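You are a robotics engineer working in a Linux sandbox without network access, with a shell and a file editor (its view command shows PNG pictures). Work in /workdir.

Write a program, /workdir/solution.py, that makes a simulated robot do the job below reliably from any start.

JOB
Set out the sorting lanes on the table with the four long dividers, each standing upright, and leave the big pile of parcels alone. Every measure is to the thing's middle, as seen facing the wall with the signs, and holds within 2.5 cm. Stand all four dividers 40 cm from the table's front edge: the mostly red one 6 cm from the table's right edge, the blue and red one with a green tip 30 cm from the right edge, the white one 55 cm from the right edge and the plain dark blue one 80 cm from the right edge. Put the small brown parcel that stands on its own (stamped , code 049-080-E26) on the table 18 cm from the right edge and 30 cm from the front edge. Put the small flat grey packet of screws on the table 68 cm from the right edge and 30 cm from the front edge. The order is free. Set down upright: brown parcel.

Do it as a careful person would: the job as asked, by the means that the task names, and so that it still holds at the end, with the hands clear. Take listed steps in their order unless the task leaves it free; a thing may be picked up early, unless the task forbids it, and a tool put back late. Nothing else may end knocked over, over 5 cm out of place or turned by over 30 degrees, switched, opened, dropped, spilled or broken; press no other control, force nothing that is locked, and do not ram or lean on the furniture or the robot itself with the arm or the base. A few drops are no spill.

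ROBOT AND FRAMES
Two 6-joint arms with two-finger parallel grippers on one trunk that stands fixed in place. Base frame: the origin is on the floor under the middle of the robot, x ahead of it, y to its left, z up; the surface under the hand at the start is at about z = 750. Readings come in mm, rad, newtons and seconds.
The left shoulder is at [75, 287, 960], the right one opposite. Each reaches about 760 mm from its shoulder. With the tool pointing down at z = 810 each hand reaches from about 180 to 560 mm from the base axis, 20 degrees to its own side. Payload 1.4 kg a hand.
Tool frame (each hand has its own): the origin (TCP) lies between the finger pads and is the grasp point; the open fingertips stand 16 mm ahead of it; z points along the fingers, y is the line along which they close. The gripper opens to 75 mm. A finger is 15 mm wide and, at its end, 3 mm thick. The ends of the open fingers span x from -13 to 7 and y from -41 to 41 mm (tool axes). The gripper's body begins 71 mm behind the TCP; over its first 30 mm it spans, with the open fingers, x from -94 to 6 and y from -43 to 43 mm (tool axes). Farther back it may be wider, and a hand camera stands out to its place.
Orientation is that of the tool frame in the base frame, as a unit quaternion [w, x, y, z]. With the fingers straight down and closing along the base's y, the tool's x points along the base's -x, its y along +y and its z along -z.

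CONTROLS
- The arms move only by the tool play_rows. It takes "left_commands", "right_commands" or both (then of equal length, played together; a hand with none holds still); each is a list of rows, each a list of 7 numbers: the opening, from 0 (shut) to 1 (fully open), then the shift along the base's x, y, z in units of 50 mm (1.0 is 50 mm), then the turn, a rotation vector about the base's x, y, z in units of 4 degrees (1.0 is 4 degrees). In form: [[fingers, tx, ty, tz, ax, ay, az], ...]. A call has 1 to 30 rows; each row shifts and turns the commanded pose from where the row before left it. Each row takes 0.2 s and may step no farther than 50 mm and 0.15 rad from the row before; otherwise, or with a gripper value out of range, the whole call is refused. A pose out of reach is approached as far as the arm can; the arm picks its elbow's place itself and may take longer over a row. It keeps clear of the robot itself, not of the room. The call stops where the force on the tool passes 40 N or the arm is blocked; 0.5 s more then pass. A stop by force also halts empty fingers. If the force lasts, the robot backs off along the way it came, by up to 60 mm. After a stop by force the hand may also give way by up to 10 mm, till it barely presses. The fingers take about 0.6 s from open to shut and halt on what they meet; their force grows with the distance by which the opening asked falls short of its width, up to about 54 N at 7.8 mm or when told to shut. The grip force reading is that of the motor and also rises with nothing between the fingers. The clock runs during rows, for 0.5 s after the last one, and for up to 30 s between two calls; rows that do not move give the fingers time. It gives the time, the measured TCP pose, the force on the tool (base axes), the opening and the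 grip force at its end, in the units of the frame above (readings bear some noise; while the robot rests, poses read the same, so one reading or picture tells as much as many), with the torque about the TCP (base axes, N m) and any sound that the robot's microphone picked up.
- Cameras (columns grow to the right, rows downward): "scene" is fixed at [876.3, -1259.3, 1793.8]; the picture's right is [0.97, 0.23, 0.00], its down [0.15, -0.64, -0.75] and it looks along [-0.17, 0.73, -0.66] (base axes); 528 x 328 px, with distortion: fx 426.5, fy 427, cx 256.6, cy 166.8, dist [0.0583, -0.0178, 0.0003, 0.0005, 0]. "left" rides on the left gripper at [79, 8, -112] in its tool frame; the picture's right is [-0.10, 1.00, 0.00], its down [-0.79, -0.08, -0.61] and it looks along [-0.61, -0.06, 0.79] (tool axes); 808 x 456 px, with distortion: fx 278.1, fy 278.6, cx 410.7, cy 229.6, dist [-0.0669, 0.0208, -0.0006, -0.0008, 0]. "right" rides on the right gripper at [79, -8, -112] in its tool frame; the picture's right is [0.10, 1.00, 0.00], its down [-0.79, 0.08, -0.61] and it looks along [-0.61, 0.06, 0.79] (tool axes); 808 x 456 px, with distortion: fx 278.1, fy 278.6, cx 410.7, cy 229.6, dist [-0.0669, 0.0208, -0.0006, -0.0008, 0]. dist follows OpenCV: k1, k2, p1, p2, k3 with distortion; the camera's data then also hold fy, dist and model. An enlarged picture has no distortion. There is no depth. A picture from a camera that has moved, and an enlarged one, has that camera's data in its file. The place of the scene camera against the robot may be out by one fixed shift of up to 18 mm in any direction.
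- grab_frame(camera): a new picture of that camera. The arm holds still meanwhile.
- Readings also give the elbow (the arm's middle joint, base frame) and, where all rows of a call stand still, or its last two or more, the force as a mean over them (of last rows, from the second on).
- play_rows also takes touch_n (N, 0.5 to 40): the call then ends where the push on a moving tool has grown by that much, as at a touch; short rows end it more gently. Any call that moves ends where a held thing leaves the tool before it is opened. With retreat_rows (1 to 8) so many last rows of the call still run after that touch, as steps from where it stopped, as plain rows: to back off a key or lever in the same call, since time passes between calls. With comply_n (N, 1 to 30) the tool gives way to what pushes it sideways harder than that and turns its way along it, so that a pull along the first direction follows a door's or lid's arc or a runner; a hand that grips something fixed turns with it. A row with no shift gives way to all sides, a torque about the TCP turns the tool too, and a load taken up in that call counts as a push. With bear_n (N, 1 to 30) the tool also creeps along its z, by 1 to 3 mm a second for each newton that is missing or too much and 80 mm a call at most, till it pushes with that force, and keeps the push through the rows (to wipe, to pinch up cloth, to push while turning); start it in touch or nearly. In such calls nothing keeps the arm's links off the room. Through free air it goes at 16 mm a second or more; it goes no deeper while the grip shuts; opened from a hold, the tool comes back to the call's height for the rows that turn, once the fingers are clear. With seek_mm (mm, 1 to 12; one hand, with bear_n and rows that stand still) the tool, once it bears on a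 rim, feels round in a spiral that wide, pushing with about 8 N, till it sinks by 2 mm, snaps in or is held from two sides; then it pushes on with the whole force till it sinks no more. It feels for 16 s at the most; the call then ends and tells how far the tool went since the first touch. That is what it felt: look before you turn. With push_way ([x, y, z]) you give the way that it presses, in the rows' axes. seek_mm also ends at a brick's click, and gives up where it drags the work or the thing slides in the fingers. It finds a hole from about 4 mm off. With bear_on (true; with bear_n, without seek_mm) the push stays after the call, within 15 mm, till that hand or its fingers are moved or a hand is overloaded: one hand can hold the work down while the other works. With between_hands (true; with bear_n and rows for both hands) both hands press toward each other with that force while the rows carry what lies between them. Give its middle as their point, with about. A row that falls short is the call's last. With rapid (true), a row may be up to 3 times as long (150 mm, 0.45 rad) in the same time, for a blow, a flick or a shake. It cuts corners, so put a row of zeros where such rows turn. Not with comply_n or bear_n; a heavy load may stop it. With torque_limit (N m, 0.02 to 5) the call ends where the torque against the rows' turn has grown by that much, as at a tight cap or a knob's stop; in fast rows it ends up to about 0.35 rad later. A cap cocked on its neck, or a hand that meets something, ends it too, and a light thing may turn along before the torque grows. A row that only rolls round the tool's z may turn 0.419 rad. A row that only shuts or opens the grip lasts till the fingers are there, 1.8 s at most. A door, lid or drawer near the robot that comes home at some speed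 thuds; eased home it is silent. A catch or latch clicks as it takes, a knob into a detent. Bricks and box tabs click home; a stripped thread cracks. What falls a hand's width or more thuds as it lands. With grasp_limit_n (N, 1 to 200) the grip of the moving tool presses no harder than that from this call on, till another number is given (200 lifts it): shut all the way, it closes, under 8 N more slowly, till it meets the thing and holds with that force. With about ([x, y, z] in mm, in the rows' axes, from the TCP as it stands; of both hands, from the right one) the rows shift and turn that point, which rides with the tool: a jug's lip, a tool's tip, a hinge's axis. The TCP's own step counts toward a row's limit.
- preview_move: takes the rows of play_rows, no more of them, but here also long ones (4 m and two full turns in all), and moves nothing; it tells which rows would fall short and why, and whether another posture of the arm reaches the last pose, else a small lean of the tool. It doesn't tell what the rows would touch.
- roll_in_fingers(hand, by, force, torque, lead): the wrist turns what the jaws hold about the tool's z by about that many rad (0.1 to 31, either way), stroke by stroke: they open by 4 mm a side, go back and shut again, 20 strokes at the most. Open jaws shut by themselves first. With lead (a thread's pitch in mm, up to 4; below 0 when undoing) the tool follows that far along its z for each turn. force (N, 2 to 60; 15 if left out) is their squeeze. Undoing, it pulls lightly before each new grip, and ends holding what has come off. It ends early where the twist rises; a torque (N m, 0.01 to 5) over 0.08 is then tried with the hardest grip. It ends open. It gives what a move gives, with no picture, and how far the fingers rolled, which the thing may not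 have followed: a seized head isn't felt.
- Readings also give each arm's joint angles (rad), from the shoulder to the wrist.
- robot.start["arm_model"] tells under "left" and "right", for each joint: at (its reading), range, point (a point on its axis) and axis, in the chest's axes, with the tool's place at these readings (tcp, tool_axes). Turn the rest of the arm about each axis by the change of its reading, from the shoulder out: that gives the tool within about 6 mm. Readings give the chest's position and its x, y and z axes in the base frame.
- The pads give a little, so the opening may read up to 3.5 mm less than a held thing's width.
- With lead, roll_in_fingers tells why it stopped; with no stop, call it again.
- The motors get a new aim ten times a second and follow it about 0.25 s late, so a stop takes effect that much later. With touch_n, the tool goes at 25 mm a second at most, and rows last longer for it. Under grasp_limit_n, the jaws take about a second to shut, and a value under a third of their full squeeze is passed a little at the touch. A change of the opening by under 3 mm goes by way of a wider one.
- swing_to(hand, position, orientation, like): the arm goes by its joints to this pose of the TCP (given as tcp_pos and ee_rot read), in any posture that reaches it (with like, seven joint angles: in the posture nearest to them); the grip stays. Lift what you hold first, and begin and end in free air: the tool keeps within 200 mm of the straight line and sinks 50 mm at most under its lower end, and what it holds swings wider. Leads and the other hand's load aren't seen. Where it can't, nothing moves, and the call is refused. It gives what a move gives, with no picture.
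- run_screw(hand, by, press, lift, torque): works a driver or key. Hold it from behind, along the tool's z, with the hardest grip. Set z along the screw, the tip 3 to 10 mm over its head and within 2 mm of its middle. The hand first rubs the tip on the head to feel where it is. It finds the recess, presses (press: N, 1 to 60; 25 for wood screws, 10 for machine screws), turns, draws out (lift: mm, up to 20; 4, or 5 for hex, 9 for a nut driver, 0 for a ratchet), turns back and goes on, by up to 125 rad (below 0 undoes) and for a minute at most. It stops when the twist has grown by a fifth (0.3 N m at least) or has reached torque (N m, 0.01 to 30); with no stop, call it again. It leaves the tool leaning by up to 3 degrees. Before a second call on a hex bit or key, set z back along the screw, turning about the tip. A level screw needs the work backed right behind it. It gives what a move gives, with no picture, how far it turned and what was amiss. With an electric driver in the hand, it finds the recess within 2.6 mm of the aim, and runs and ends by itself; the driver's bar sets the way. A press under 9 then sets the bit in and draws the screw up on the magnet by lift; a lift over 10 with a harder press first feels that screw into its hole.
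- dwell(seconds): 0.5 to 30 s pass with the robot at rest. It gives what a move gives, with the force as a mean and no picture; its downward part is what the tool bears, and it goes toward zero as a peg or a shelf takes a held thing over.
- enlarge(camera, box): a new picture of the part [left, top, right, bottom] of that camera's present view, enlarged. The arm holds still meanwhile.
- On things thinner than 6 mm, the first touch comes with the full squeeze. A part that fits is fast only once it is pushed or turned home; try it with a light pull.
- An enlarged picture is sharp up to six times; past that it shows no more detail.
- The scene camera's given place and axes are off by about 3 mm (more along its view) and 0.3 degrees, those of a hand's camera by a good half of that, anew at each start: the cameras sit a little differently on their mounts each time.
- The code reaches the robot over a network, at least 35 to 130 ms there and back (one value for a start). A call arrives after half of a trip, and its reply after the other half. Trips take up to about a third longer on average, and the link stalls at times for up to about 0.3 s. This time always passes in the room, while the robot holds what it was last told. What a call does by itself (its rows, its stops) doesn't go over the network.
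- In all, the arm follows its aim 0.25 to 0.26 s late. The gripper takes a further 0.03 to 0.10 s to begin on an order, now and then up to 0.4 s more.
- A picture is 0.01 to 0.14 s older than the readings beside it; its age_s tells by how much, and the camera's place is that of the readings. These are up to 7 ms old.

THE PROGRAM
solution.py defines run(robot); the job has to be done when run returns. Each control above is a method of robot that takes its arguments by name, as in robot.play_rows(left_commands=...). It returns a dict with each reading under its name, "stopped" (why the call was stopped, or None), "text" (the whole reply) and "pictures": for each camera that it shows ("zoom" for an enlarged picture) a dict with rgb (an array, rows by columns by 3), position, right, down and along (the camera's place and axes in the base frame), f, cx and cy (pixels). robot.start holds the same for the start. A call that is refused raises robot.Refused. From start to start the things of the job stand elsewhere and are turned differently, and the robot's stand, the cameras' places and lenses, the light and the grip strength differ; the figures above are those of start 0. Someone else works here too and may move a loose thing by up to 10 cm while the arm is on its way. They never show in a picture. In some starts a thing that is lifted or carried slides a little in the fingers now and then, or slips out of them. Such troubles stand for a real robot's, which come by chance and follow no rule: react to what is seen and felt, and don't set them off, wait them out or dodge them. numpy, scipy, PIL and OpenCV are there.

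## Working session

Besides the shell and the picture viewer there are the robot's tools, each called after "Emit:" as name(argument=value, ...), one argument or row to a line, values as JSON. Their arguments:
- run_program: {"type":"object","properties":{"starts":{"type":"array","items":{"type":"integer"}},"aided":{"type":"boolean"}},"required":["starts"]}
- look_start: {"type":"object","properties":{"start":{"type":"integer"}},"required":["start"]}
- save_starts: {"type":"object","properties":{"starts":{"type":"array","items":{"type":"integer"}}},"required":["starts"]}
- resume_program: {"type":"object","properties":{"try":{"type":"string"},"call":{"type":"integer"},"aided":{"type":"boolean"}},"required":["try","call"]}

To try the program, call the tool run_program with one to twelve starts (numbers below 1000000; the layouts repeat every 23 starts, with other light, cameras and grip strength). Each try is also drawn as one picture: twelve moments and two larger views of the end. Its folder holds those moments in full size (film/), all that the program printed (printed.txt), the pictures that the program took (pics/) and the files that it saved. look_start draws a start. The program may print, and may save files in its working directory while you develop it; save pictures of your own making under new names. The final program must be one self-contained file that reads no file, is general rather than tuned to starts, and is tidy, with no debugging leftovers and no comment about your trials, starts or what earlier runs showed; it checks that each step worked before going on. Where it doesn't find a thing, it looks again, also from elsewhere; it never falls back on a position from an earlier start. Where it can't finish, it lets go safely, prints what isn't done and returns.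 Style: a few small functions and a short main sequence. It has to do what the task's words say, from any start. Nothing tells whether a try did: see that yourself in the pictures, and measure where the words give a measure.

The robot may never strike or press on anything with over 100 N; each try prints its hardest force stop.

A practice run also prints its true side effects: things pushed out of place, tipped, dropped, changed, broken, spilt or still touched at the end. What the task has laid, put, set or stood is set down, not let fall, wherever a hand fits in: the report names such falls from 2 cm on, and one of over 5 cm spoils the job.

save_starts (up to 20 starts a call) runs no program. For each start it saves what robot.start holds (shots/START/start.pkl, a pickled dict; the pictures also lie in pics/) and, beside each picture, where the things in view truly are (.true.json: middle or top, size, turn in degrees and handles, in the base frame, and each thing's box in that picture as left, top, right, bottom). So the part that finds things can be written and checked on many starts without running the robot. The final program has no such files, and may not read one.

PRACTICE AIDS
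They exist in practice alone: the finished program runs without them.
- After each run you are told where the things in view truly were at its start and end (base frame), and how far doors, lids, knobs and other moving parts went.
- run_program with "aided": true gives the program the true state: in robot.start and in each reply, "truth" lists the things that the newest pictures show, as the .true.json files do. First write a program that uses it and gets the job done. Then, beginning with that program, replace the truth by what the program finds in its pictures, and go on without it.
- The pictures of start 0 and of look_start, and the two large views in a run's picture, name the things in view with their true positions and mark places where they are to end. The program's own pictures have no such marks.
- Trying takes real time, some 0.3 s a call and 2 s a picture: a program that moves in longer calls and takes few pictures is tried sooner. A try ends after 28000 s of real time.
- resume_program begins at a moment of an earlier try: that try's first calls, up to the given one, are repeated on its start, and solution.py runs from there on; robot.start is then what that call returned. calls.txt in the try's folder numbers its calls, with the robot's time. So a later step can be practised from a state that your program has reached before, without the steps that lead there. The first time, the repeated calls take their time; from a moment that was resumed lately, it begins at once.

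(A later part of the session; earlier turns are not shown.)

View /workdir/v/scenes0.png

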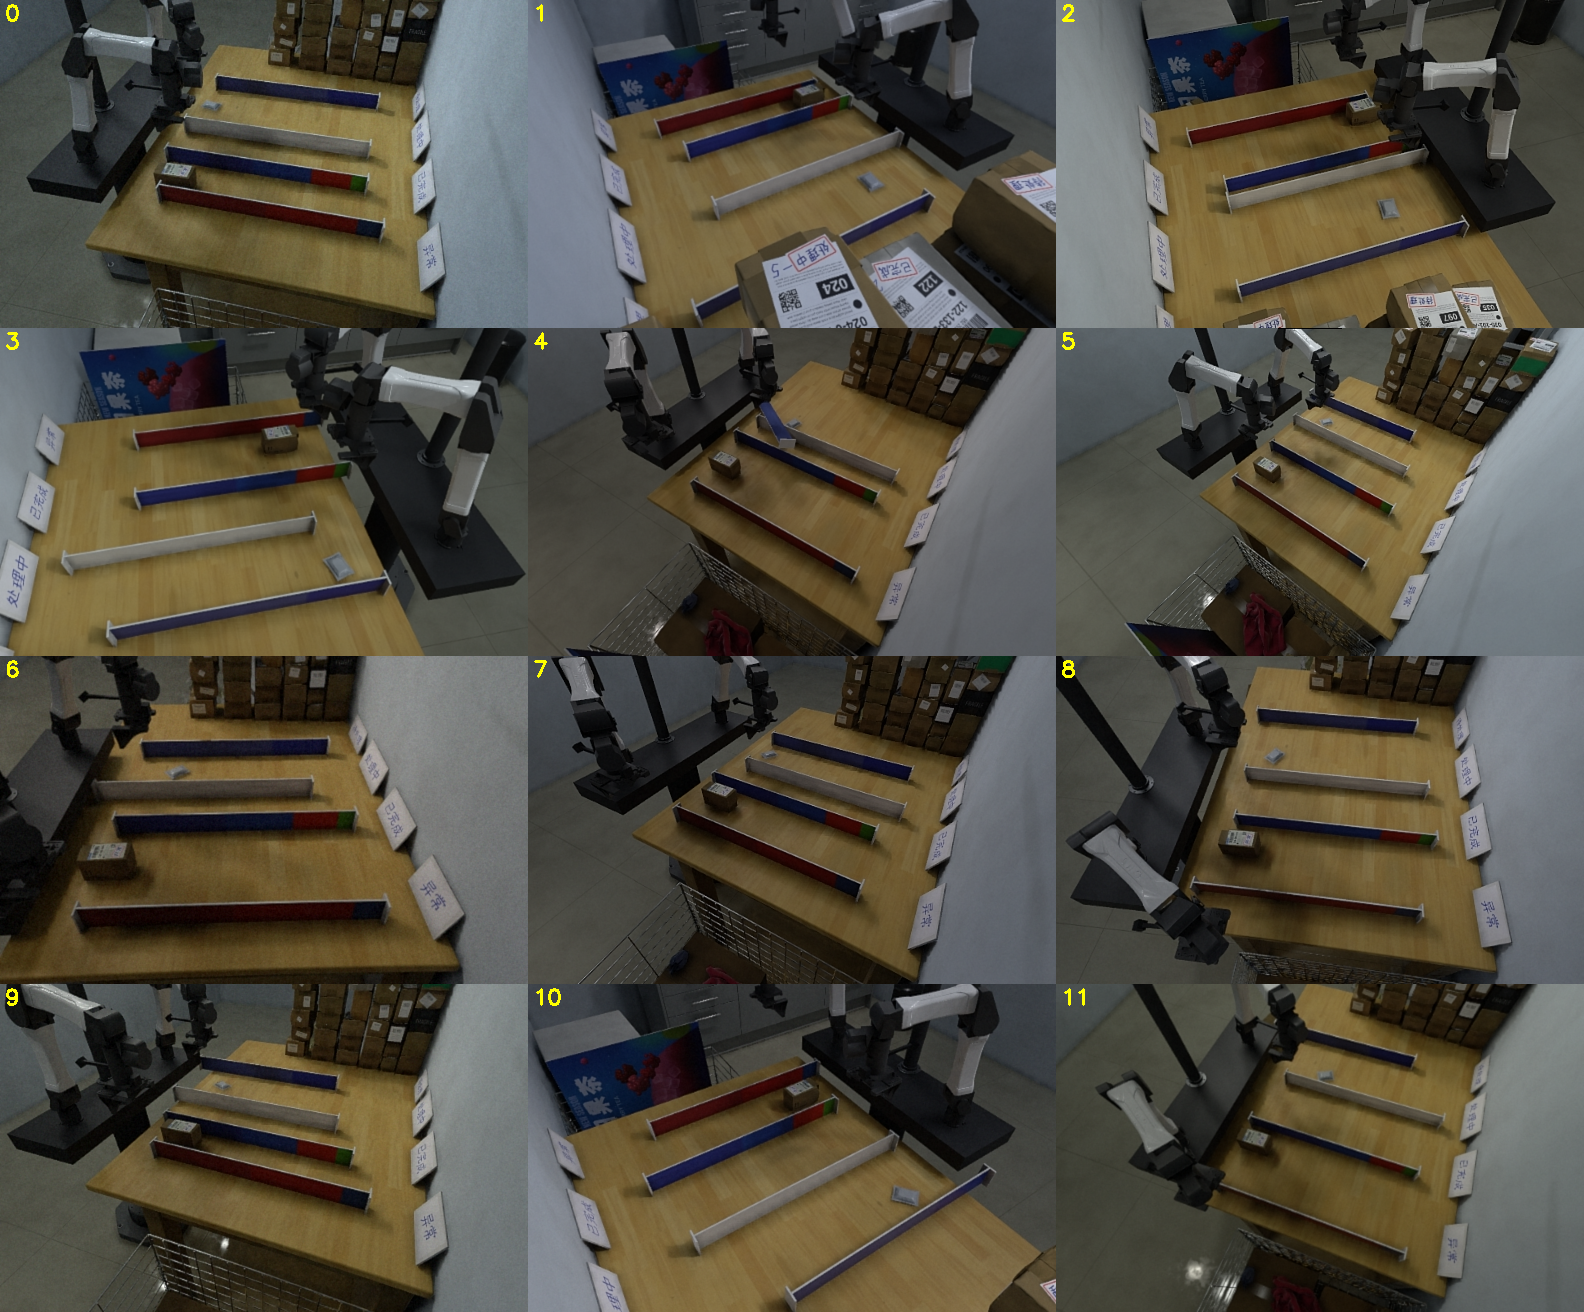

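View /workdir/v/scenes1.png

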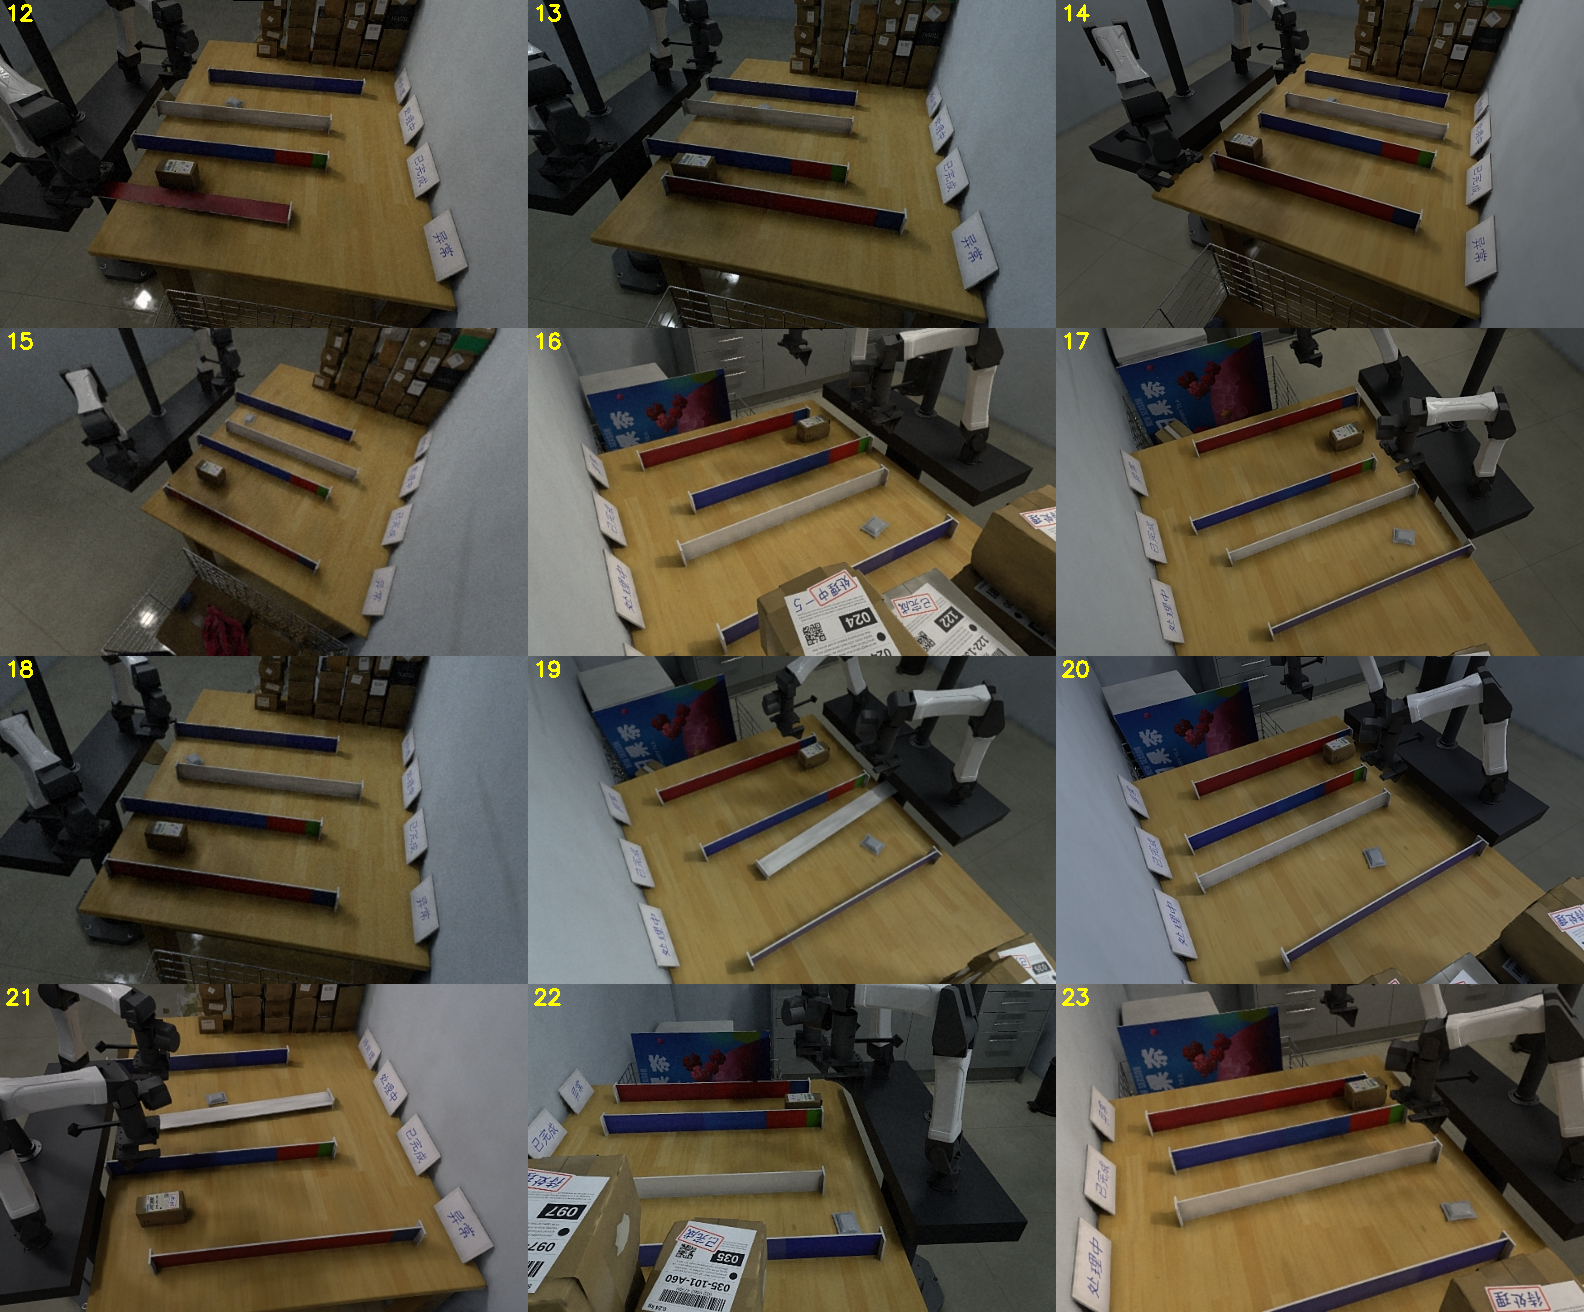

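Emit:
look_start(
  start=4,
)

```text
clock: 0.0
left_tcp_pos: [325.9, 66.8, 923.7]
left_ee_rot: [0.0, 0.003, 1.0, 0.003]
left_wrist_force: [-0.1, -0.1, -0.1]
left_torque: [0.02, -0.02, 0.01]
left_width: 75.0
left_gripper_force: 0.1
left_joint angles: [0.648, 0.466, 0.0, 1.471, 1.208, 1.576, 0.642]
left_elbow: [170.9, 216.1, 1195.9]
right_tcp_pos: [238.1, -489.2, 1018.3]
right_ee_rot: [-0.001, 0.001, 1.0, -0.005]
right_wrist_force: [-0.1, -0.3, -0.4]
right_torque: [-0.02, 0.0, -0.01]
right_width: 75.0
right_gripper_force: 0.1
right_joint angles: [-0.7, 0.079, 0.0, 1.592, 1.466, 1.581, -0.7]
right_elbow: [90.9, -325.9, 1223.0]
chest position: [-0.0, 0.0, 960.1]
chest axes: [[1.0, -0.0002, 0.0], [0.0002, 1.0, 0.0], [0.0, 0.0, 1.0]]
pictures: runs/003_start4/pics/000_scene.png, runs/003_start4/pics/000_right.png, runs/003_start4/pics/000_left.png
```

Emit:
save_starts(
  starts=[40,41,42,43,44,45,50,58,65,67,73,81,88,90,96,104,111,113,119,127],
)

```text
shots/40: start.pkl, pics/000_scene.true.json, pics/000_right.true.json, pics/000_left.true.json
shots/41: start.pkl, pics/000_scene.true.json, pics/000_right.true.json, pics/000_left.true.json
shots/42: start.pkl, pics/000_scene.true.json, pics/000_right.true.json, pics/000_left.true.json
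shots/43: start.pkl, pics/000_scene.true.json, pics/000_right.true.json, pics/000_left.true.json
shots/44: start.pkl, pics/000_scene.true.json, pics/000_right.true.json, pics/000_left.true.json
shots/45: start.pkl, pics/000_scene.true.json, pics/000_right.true.json, pics/000_left.true.json
shots/50: start.pkl, pics/000_scene.true.json, pics/000_right.true.json, pics/000_left.true.json
shots/58: start.pkl, pics/000_scene.true.json, pics/000_right.true.json, pics/000_left.true.json
shots/65: start.pkl, pics/000_scene.true.json, pics/000_right.true.json, pics/000_left.true.json
shots/67: start.pkl, pics/000_scene.true.json, pics/000_right.true.json, pics/000_left.true.json
shots/73: start.pkl, pics/000_scene.true.json, pics/000_right.true.json, pics/000_left.true.json
shots/81: start.pkl, pics/000_scene.true.json, pics/000_right.true.json, pics/000_left.true.json
shots/88: start.pkl, pics/000_scene.true.json, pics/000_right.true.json, pics/000_left.true.json
shots/90: start.pkl, pics/000_scene.true.json, pics/000_right.true.json, pics/000_left.true.json
shots/96: start.pkl, pics/000_scene.true.json, pics/000_right.true.json, pics/000_left.true.json
shots/104: start.pkl, pics/000_scene.true.json, pics/000_right.true.json, pics/000_left.true.json
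shots/111: start.pkl, pics/000_scene.true.json, pics/000_right.true.json, pics/000_left.true.json
shots/113: start.pkl, pics/000_scene.true.json, pics/000_right.true.json, pics/000_left.true.json
shots/119: start.pkl, pics/000_scene.true.json, pics/000_right.true.json, pics/000_left.true.json
shots/127: start.pkl, pics/000_scene.true.json, pics/000_right.true.json, pics/000_left.true.json
```

```bash
cd /workdir; python3 -c "
import json,glob,pickle,os
import numpy as np
S=sorted(int(x) for x in os.listdir('shots'))
for s in S:
    if s%23 not in (4,12,19,21): continue
    th={}
    for c in ['scene','left','right']:
        for t in json.load(open(f'shots/{s}/pics/000_{c}.true.json'))['things']:
            key=(t['name'],tuple(t.get('centre',t.get('top'))))
            if key not in th: th[key]=t
    print(s,s%23)
    for k,t in sorted(th.items(),key=lambda kv:kv[0][1][1]):
        if t.get('tilt'): print('    ',t)
print()
for s in S:
    if s%23 in (4,12,19,21): continue
    for t in json.load(open(f'shots/{s}/pics/000_scene.true.json'))['things']:
        if t.get('tilt'): print(s,t)
"
python3 -c "
import cv2,numpy as np
for s in (4,12,19,21):
    a=cv2.resize(cv2.imread(f'shots/{s}/pics/000_scene.png'),None,fx=1616/528*0.7,fy=1616/528*0.7,interpolation=cv2.INTER_CUBIC)
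    a=np.pad(a,((0,0),(0,1616-a.shape[1]),(0,0)))
    b=np.hstack([cv2.imread(f'shots/{s}/pics/000_{c}.png') for c in ('left','right')])
    cv2.imwrite(f'v/s{s}.png',np.vstack([a,b]))
"
```

```text
4 4
     {'name': 'divider', 'centre': [291.0, 164.0, 801.0], 'size': [42.0, 732.0, 72.0], 'yaw': -90.0, 'tilt': 77, 'foot_top_z': [700.0, 901.0], 'box': [231, 65, 268, 120]}
12 12
     {'name': 'divider', 'centre': [433.0, -239.0, 759.0], 'size': [42.0, 732.0, 72.0], 'yaw': 0.0, 'tilt': 90, 'foot_top_z': [727.0, 792.0], 'box': [92, 180, 292, 228]}
19 19
     {'name': 'divider', 'centre': [443.0, 117.0, 761.0], 'size': [42.0, 732.0, 72.0], 'yaw': -180.0, 'tilt': 90, 'foot_top_z': [729.0, 792.0], 'box': [228, 124, 370, 224]}
21 21
     {'name': 'divider', 'centre': [598.0, 191.0, 771.0], 'size': [42.0, 732.0, 72.0], 'yaw': -63.0, 'tilt': 90, 'foot_top_z': [750.0, 792.0], 'box': [159, 104, 334, 146]}
27 4
     {'name': 'divider', 'centre': [291.0, 164.0, 801.0], 'size': [42.0, 732.0, 72.0], 'yaw': -90.0, 'tilt': 77, 'foot_top_z': [700.0, 901.0], 'box': [238, 122, 286, 295]}
35 12
     {'name': 'divider', 'centre': [433.0, -239.0, 759.0], 'size': [42.0, 732.0, 72.0], 'yaw': 0.0, 'tilt': 90, 'foot_top_z': [727.0, 792.0], 'box': [242, 74, 401, 130]}
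42 19
     {'name': 'divider', 'centre': [443.0, 117.0, 761.0], 'size': [42.0, 732.0, 72.0], 'yaw': -180.0, 'tilt': 90, 'foot_top_z': [729.0, 792.0], 'box': [178, 150, 339, 236]}
44 21
     {'name': 'divider', 'centre': [598.0, 191.0, 771.0], 'size': [42.0, 732.0, 72.0], 'yaw': -63.0, 'tilt': 90, 'foot_top_z': [750.0, 792.0], 'box': [105, 166, 351, 248]}
50 4
     {'name': 'divider', 'centre': [291.0, 164.0, 801.0], 'size': [42.0, 732.0, 72.0], 'yaw': -90.0, 'tilt': 77, 'foot_top_z': [700.0, 901.0], 'box': [231, 140, 435, 219]}
58 12
     {'name': 'divider', 'centre': [433.0, -239.0, 759.0], 'size': [42.0, 732.0, 72.0], 'yaw': 0.0, 'tilt': 90, 'foot_top_z': [727.0, 792.0], 'box': [232, 79, 394, 118]}
65 19
     {'name': 'divider', 'centre': [443.0, 117.0, 761.0], 'size': [42.0, 732.0, 72.0], 'yaw': -180.0, 'tilt': 90, 'foot_top_z': [729.0, 792.0], 'box': [163, 110, 333, 137]}
67 21
     {'name': 'divider', 'centre': [598.0, 191.0, 771.0], 'size': [42.0, 732.0, 72.0], 'yaw': -63.0, 'tilt': 90, 'foot_top_z': [750.0, 792.0], 'box': [90, 109, 296, 181]}
73 4
     {'name': 'divider', 'centre': [291.0, 164.0, 801.0], 'size': [42.0, 732.0, 72.0], 'yaw': -90.0, 'tilt': 77, 'foot_top_z': [700.0, 901.0], 'box': [203, 126, 440, 291]}
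81 12
     {'name': 'divider', 'centre': [433.0, -239.0, 759.0], 'size': [42.0, 732.0, 72.0], 'yaw': 0.0, 'tilt': 90, 'foot_top_z': [727.0, 792.0], 'box': [107, 204, 308, 298]}
88 19
     {'name': 'divider', 'centre': [443.0, 117.0, 761.0], 'size': [42.0, 732.0, 72.0], 'yaw': -180.0, 'tilt': 90, 'foot_top_z': [729.0, 792.0], 'box': [196, 142, 370, 224]}
90 21
     {'name': 'divider', 'centre': [598.0, 191.0, 771.0], 'size': [42.0, 732.0, 72.0], 'yaw': -63.0, 'tilt': 90, 'foot_top_z': [750.0, 792.0], 'box': [125, 164, 346, 249]}
96 4
     {'name': 'divider', 'centre': [291.0, 164.0, 801.0], 'size': [42.0, 732.0, 72.0], 'yaw': -90.0, 'tilt': 77, 'foot_top_z': [700.0, 901.0], 'box': [208, 130, 428, 264]}
104 12
     {'name': 'divider', 'centre': [433.0, -239.0, 759.0], 'size': [42.0, 732.0, 72.0], 'yaw': 0.0, 'tilt': 90, 'foot_top_z': [727.0, 792.0], 'box': [77, 225, 294, 259]}
111 19
     {'name': 'divider', 'centre': [443.0, 117.0, 761.0], 'size': [42.0, 732.0, 72.0], 'yaw': -180.0, 'tilt': 90, 'foot_top_z': [729.0, 792.0], 'box': [219, 138, 380, 233]}
113 21
     {'name': 'divider', 'centre': [598.0, 191.0, 771.0], 'size': [42.0, 732.0, 72.0], 'yaw': -63.0, 'tilt': 90, 'foot_top_z': [750.0, 792.0], 'box': [128, 164, 349, 255]}
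119 4
     {'name': 'divider', 'centre': [291.0, 164.0, 801.0], 'size': [42.0, 732.0, 72.0], 'yaw': -90.0, 'tilt': 77, 'foot_top_z': [700.0, 901.0], 'box': [222, 132, 433, 231]}
127 12
     {'name': 'divider', 'centre': [433.0, -239.0, 759.0], 'size': [42.0, 732.0, 72.0], 'yaw': 0.0, 'tilt': 90, 'foot_top_z': [727.0, 792.0], 'box': [123, 152, 287, 217]}
```

View /workdir/v/s4.png

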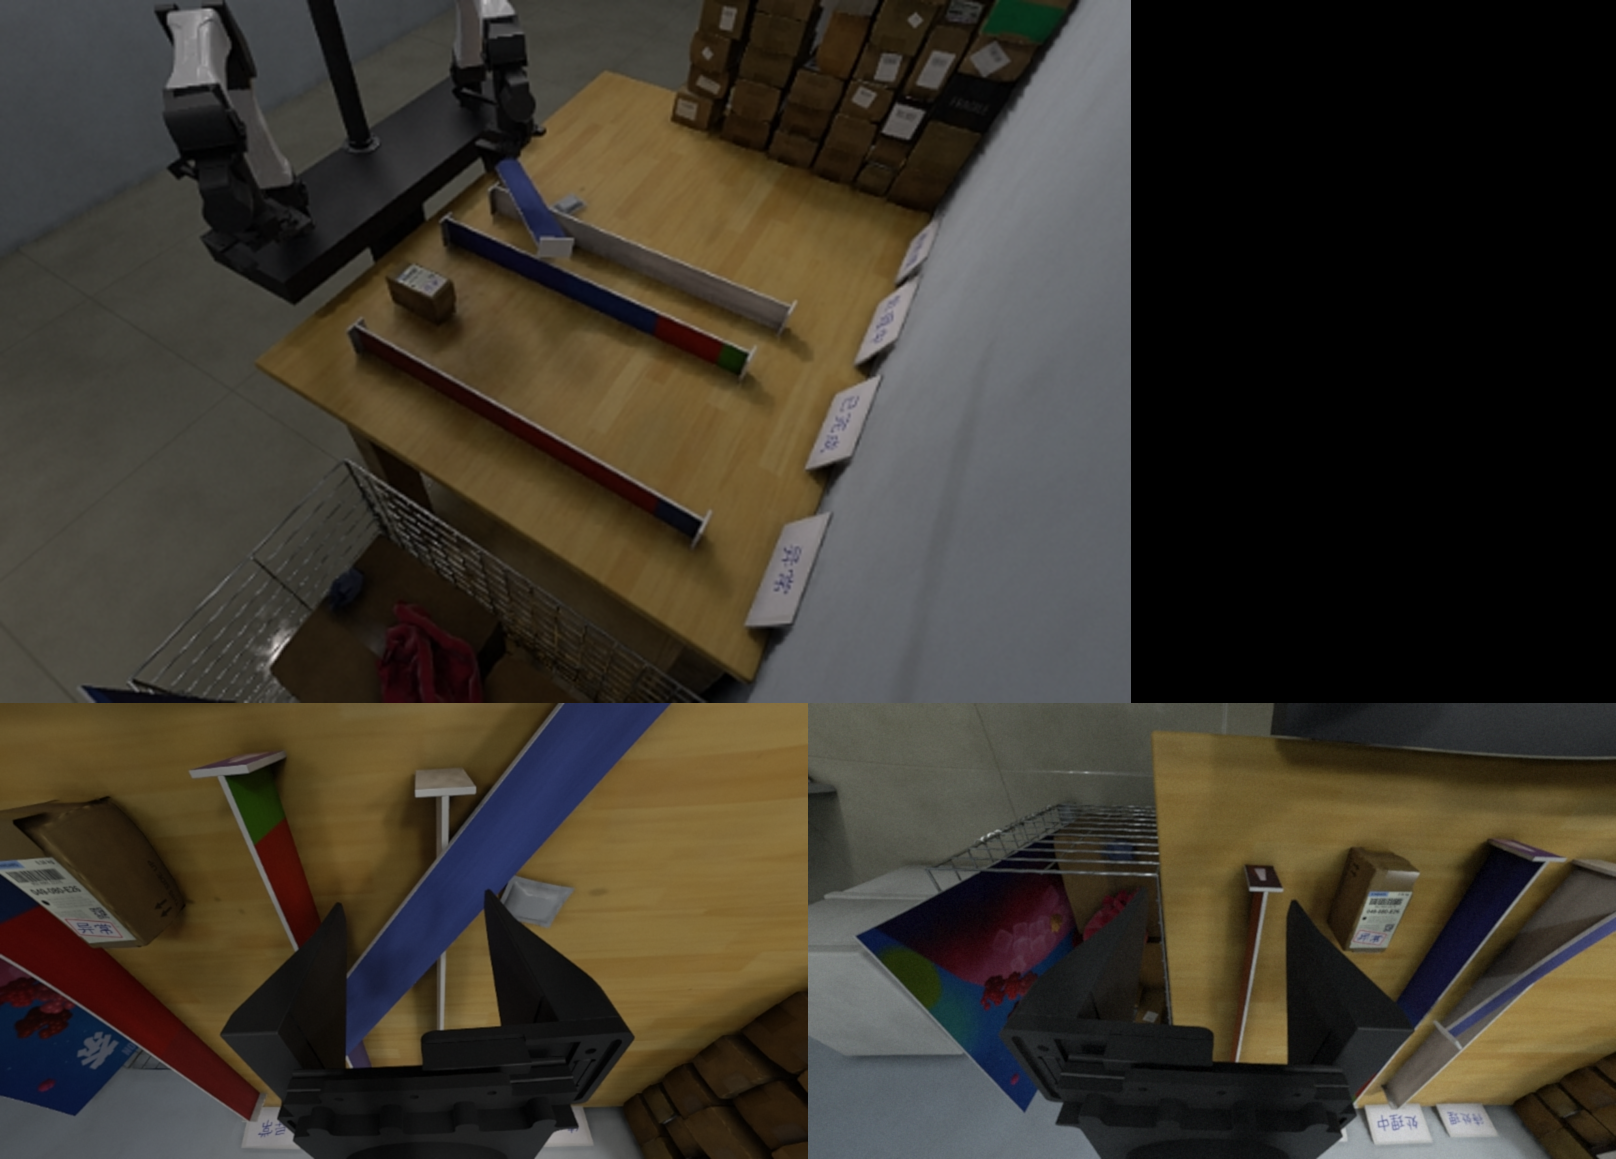

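View /workdir/v/s12.png

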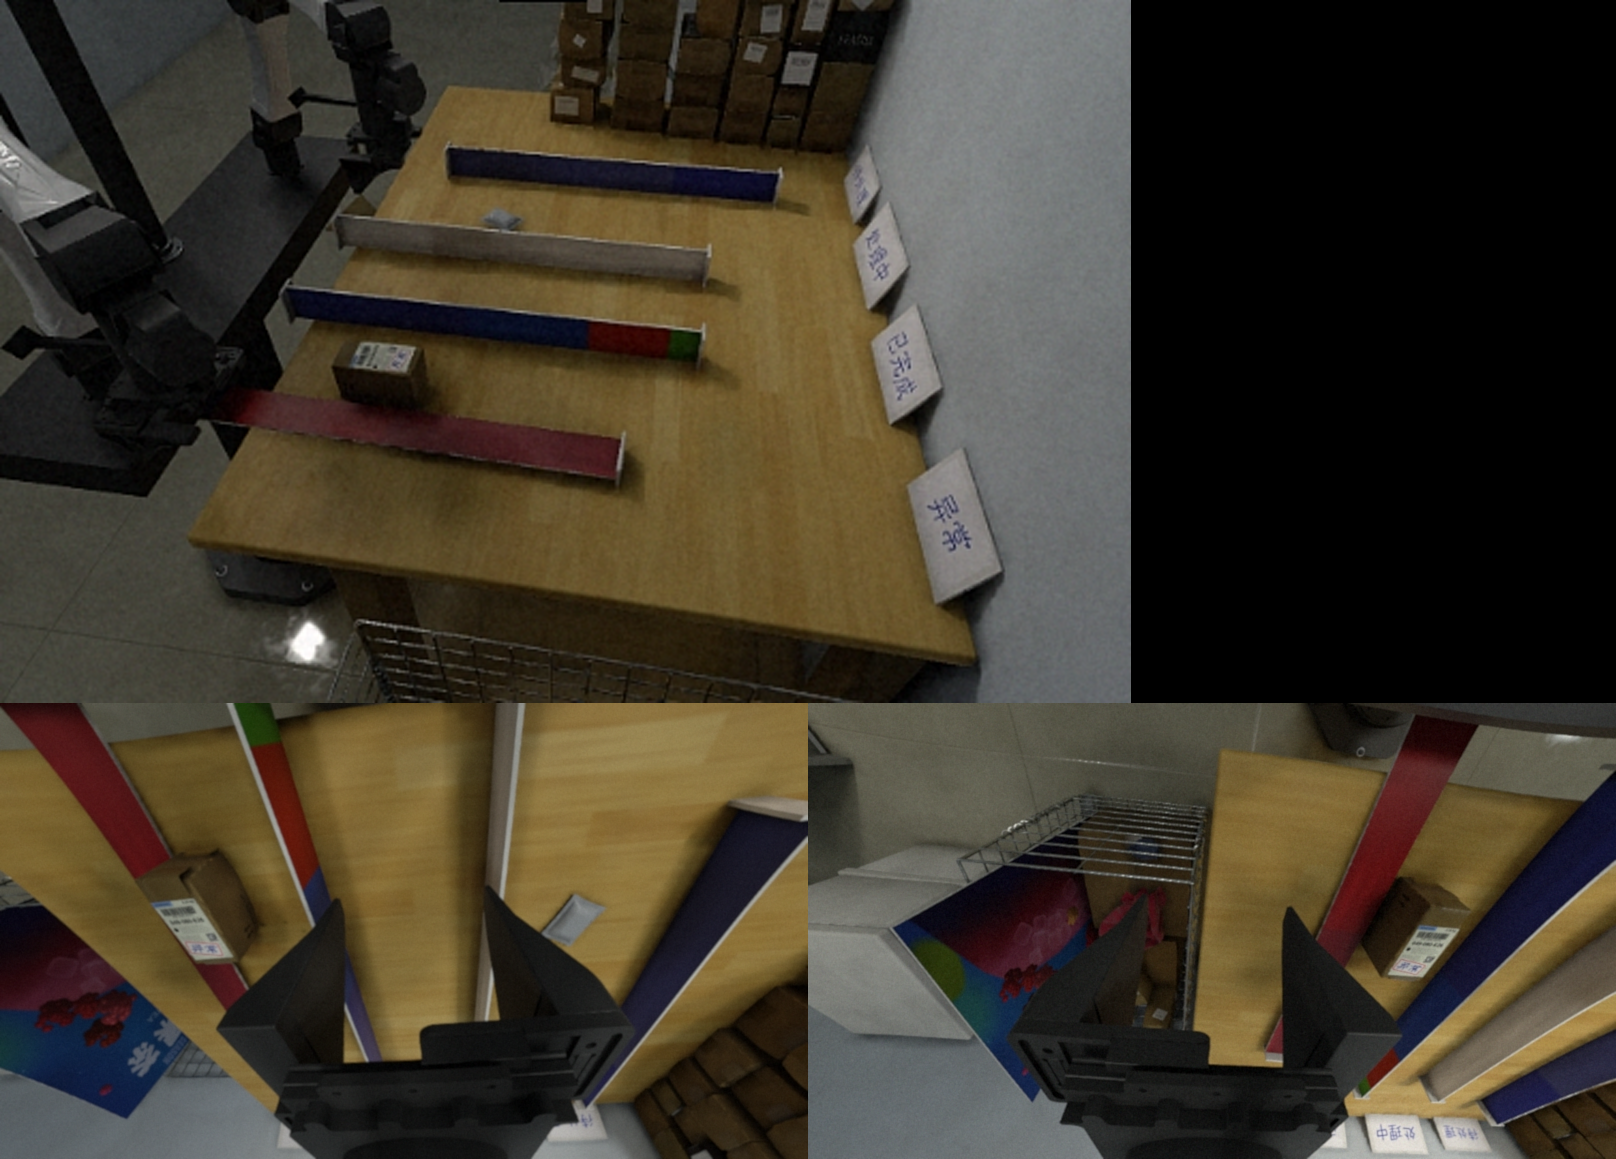

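View /workdir/v/s19.png

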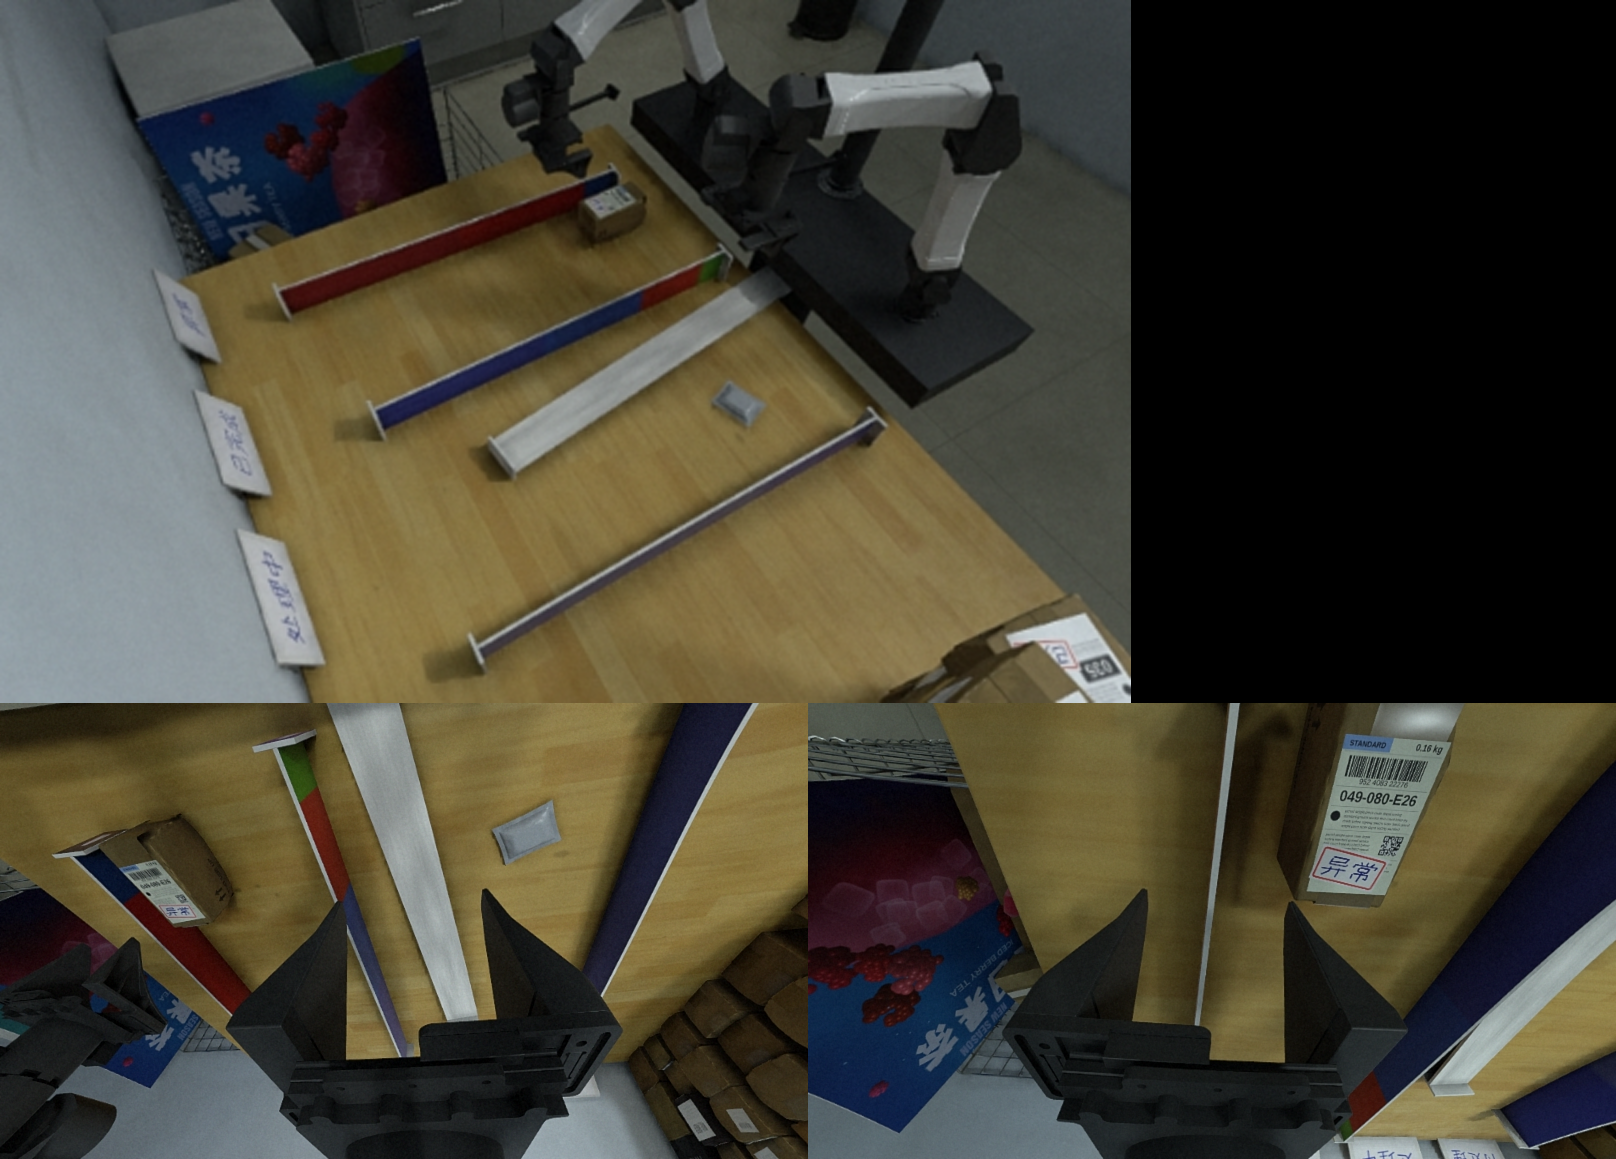

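View /workdir/v/s21.png

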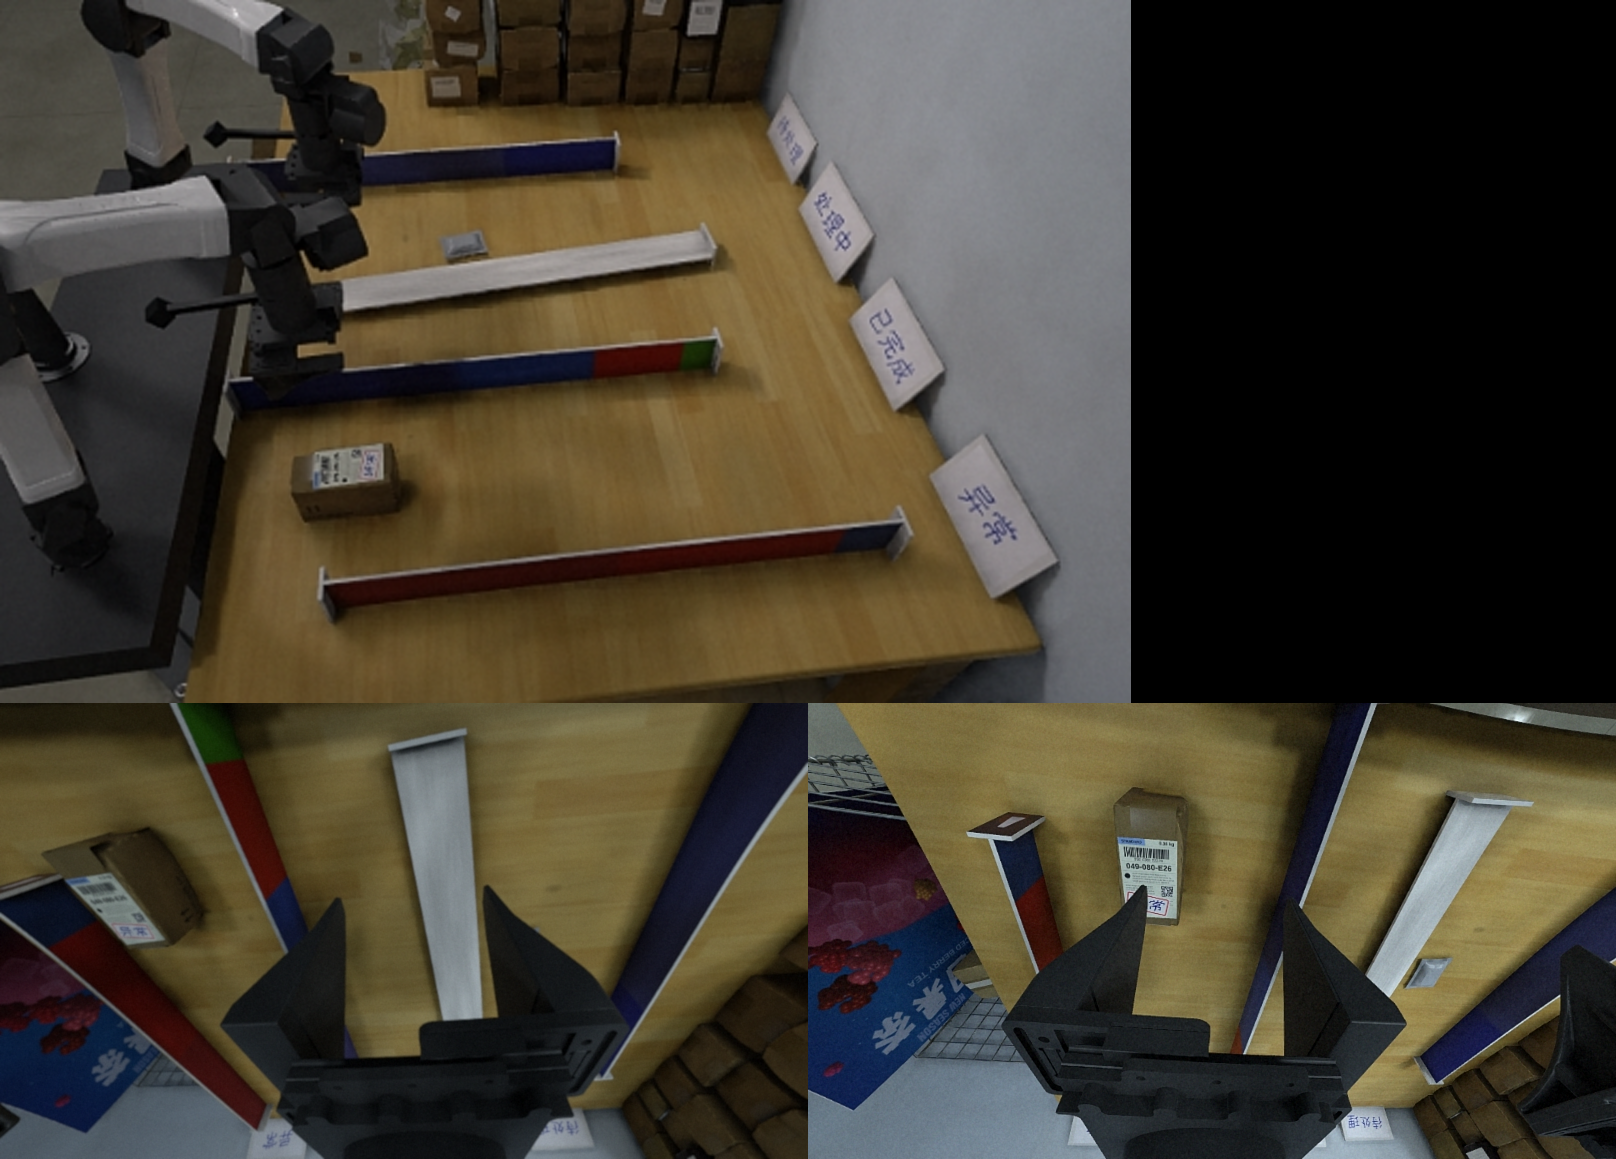

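```bash
cd /workdir; python3 -c "
import cv2,numpy as np
ims=[cv2.resize(cv2.imread(f'shots/{s}/pics/000_scene.png'),None,fx=1.5,fy=1.5,interpolation=cv2.INTER_CUBIC) for s in (27,50,73,96)]
im=np.vstack([np.hstack(ims[:2]),np.hstack(ims[2:])])
cv2.imwrite('v/a.png',(255*(im/255.)**0.7).astype('uint8'))
"
```

```text
(no output)
```

View /workdir/v/a.png

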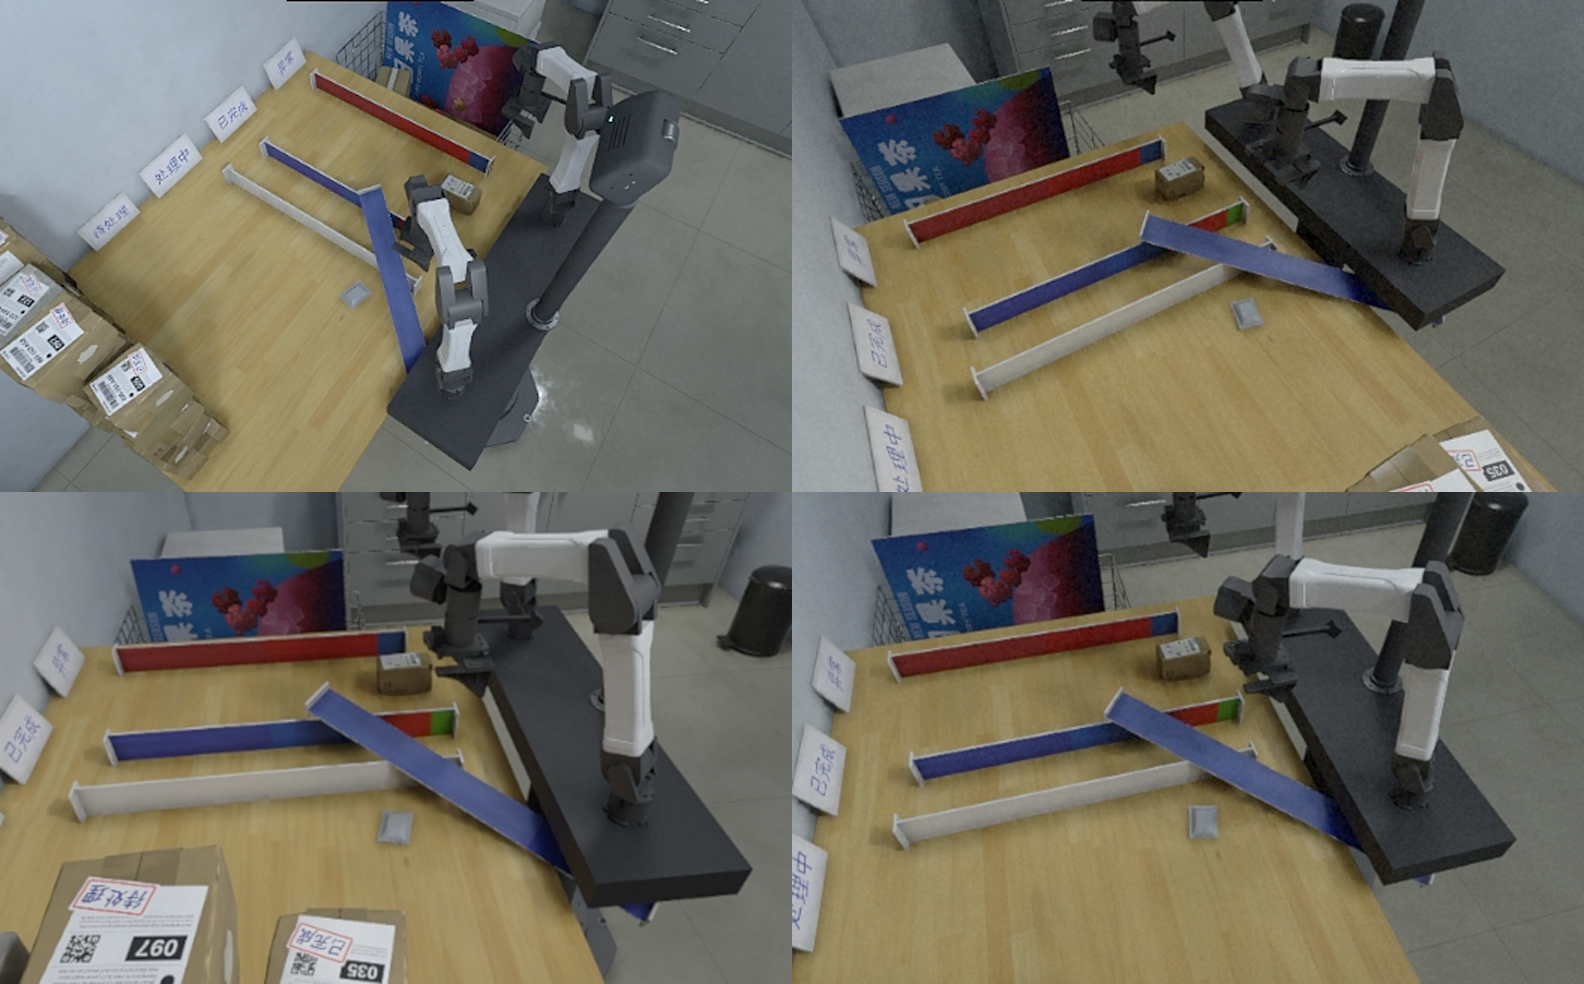

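```bash
cd /workdir; mkdir -p dev; cat > dev/kin.py <<'E'
import numpy as np, pickle
from scipy.spatial.transform import Rotation as Rot
J=[0,1,3,4,5,6]
class Arm:
    def __init__(s,start,side):
        m=start['arm_model'][side]
        s.at=np.array(m['at'])[J]; s.ax=np.array(m['axis'])[J]; s.ax/=np.linalg.norm(s.ax,axis=1)[:,None]
        s.pt=np.array(m['point'])[J]+start['chest position']; s.rng=np.array(m['range'])[J]
        s.tcp=np.array(m['tcp'])+start['chest position']; s.R0=np.array(m['tool_axes']).T
    def fk(s,q):
        R=np.eye(3);t=np.zeros(3);A=[];P=[]
        for a,p,d in zip(s.ax,s.pt,q-s.at):
            A.append(R@a);P.append(R@p+t)
            Ri=Rot.from_rotvec(a*d).as_matrix()
            t=t+R@(p-Ri@p);R=R@Ri
        return R@s.tcp+t,R@s.R0,np.array(A),np.array(P)
    def ik(s,p,R,q=None):
        q=s.at.copy() if q is None else q.copy()
        for i in range(60):
            pp,RR,A,P=s.fk(q)
            e=np.r_[(p-pp)/200,Rot.from_matrix(R@RR.T).as_rotvec()]
            if np.linalg.norm(e)<1e-3: break
            Jm=np.vstack([np.cross(A,pp-P).T/200,A.T])
            dq=np.linalg.solve(Jm.T@Jm+1e-3*np.eye(6),Jm.T@e)
            q=np.clip(q+dq*min(1,0.4/np.abs(dq).max()),s.rng[:,0],s.rng[:,1])
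        return q,np.linalg.norm(e)
DOWN=np.diag([-1.,1,-1])
def tool(pitch=0,yaw=0,roll=0):
    return Rot.from_euler('z',yaw,degrees=True).as_matrix()@Rot.from_euler('x',roll,degrees=True).as_matrix()@Rot.from_euler('y',-pitch,degrees=True).as_matrix()@DOWN
if __name__=='__main__':
    st=pickle.load(open('shots/0/start.pkl','rb'))
    a=Arm(st,'right')
    np.set_printoptions(precision=2,suppress=True,linewidth=150)
    print(a.fk(np.array([0,0,1.57,1.57,1.57,0]))[3])
    for pitch in (-20,0,15,30,45,60):
        print('pitch',pitch, tool(pitch)[:,2])
        for y in (-560,-500,-300,-100,0,100,200):
            ok=[x for x in range(100,850,10) if a.ik(np.array([x,y,800.]),tool(pitch))[1]<5e-3]
            print('  y',y,(ok[0],ok[-1]) if ok else None)
E
python3 dev/kin.py
```

```text
[[  60.3  -299.8   918.9 ]
 [  80.34 -299.81  959.8 ]
 [  80.27 -299.77 1223.74]
 [ 325.31 -299.76 1283.94]
 [ 364.9  -299.84 1210.1 ]
 [ 325.49 -299.8  1174.64]]
pitch -20 [-0.34  0.   -0.94]
  y -560 (100, 390)
  y -500 (100, 410)
  y -300 (100, 450)
  y -100 (100, 410)
  y 0 (100, 360)
  y 100 (100, 280)
  y 200 (100, 120)
pitch 0 [ 0.  0. -1.]
  y -560 (100, 470)
  y -500 (100, 500)
  y -300 (100, 540)
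  y -100 (100, 500)
  y 0 (100, 450)
  y 100 (100, 360)
  y 200 (100, 190)
pitch 15 [ 0.26  0.   -0.97]
  y -560 (100, 540)
  y -500 (100, 570)
  y -300 (110, 610)
  y -100 (100, 570)
  y 0 (100, 510)
  y 100 (100, 420)
  y 200 (100, 250)
pitch 30 [ 0.5   0.   -0.87]
  y -560 (100, 600)
  y -500 (100, 630)
  y -300 (210, 670)
  y -100 (100, 630)
  y 0 (100, 580)
  y 100 (100, 490)
  y 200 (100, 330)
pitch 45 [ 0.71  0.   -0.71]
  y -560 (100, 670)
  y -500 (100, 690)
  y -300 (300, 730)
  y -100 (100, 690)
  y 0 (100, 640)
  y 100 (100, 560)
  y 200 (100, 410)
pitch 60 [ 0.87  0.   -0.5 ]
  y -560 (120, 720)
  y -500 (130, 740)
  y -300 (360, 780)
  y -100 (130, 740)
  y 0 (110, 700)
  y 100 (100, 620)
  y 200 (100, 490)
```

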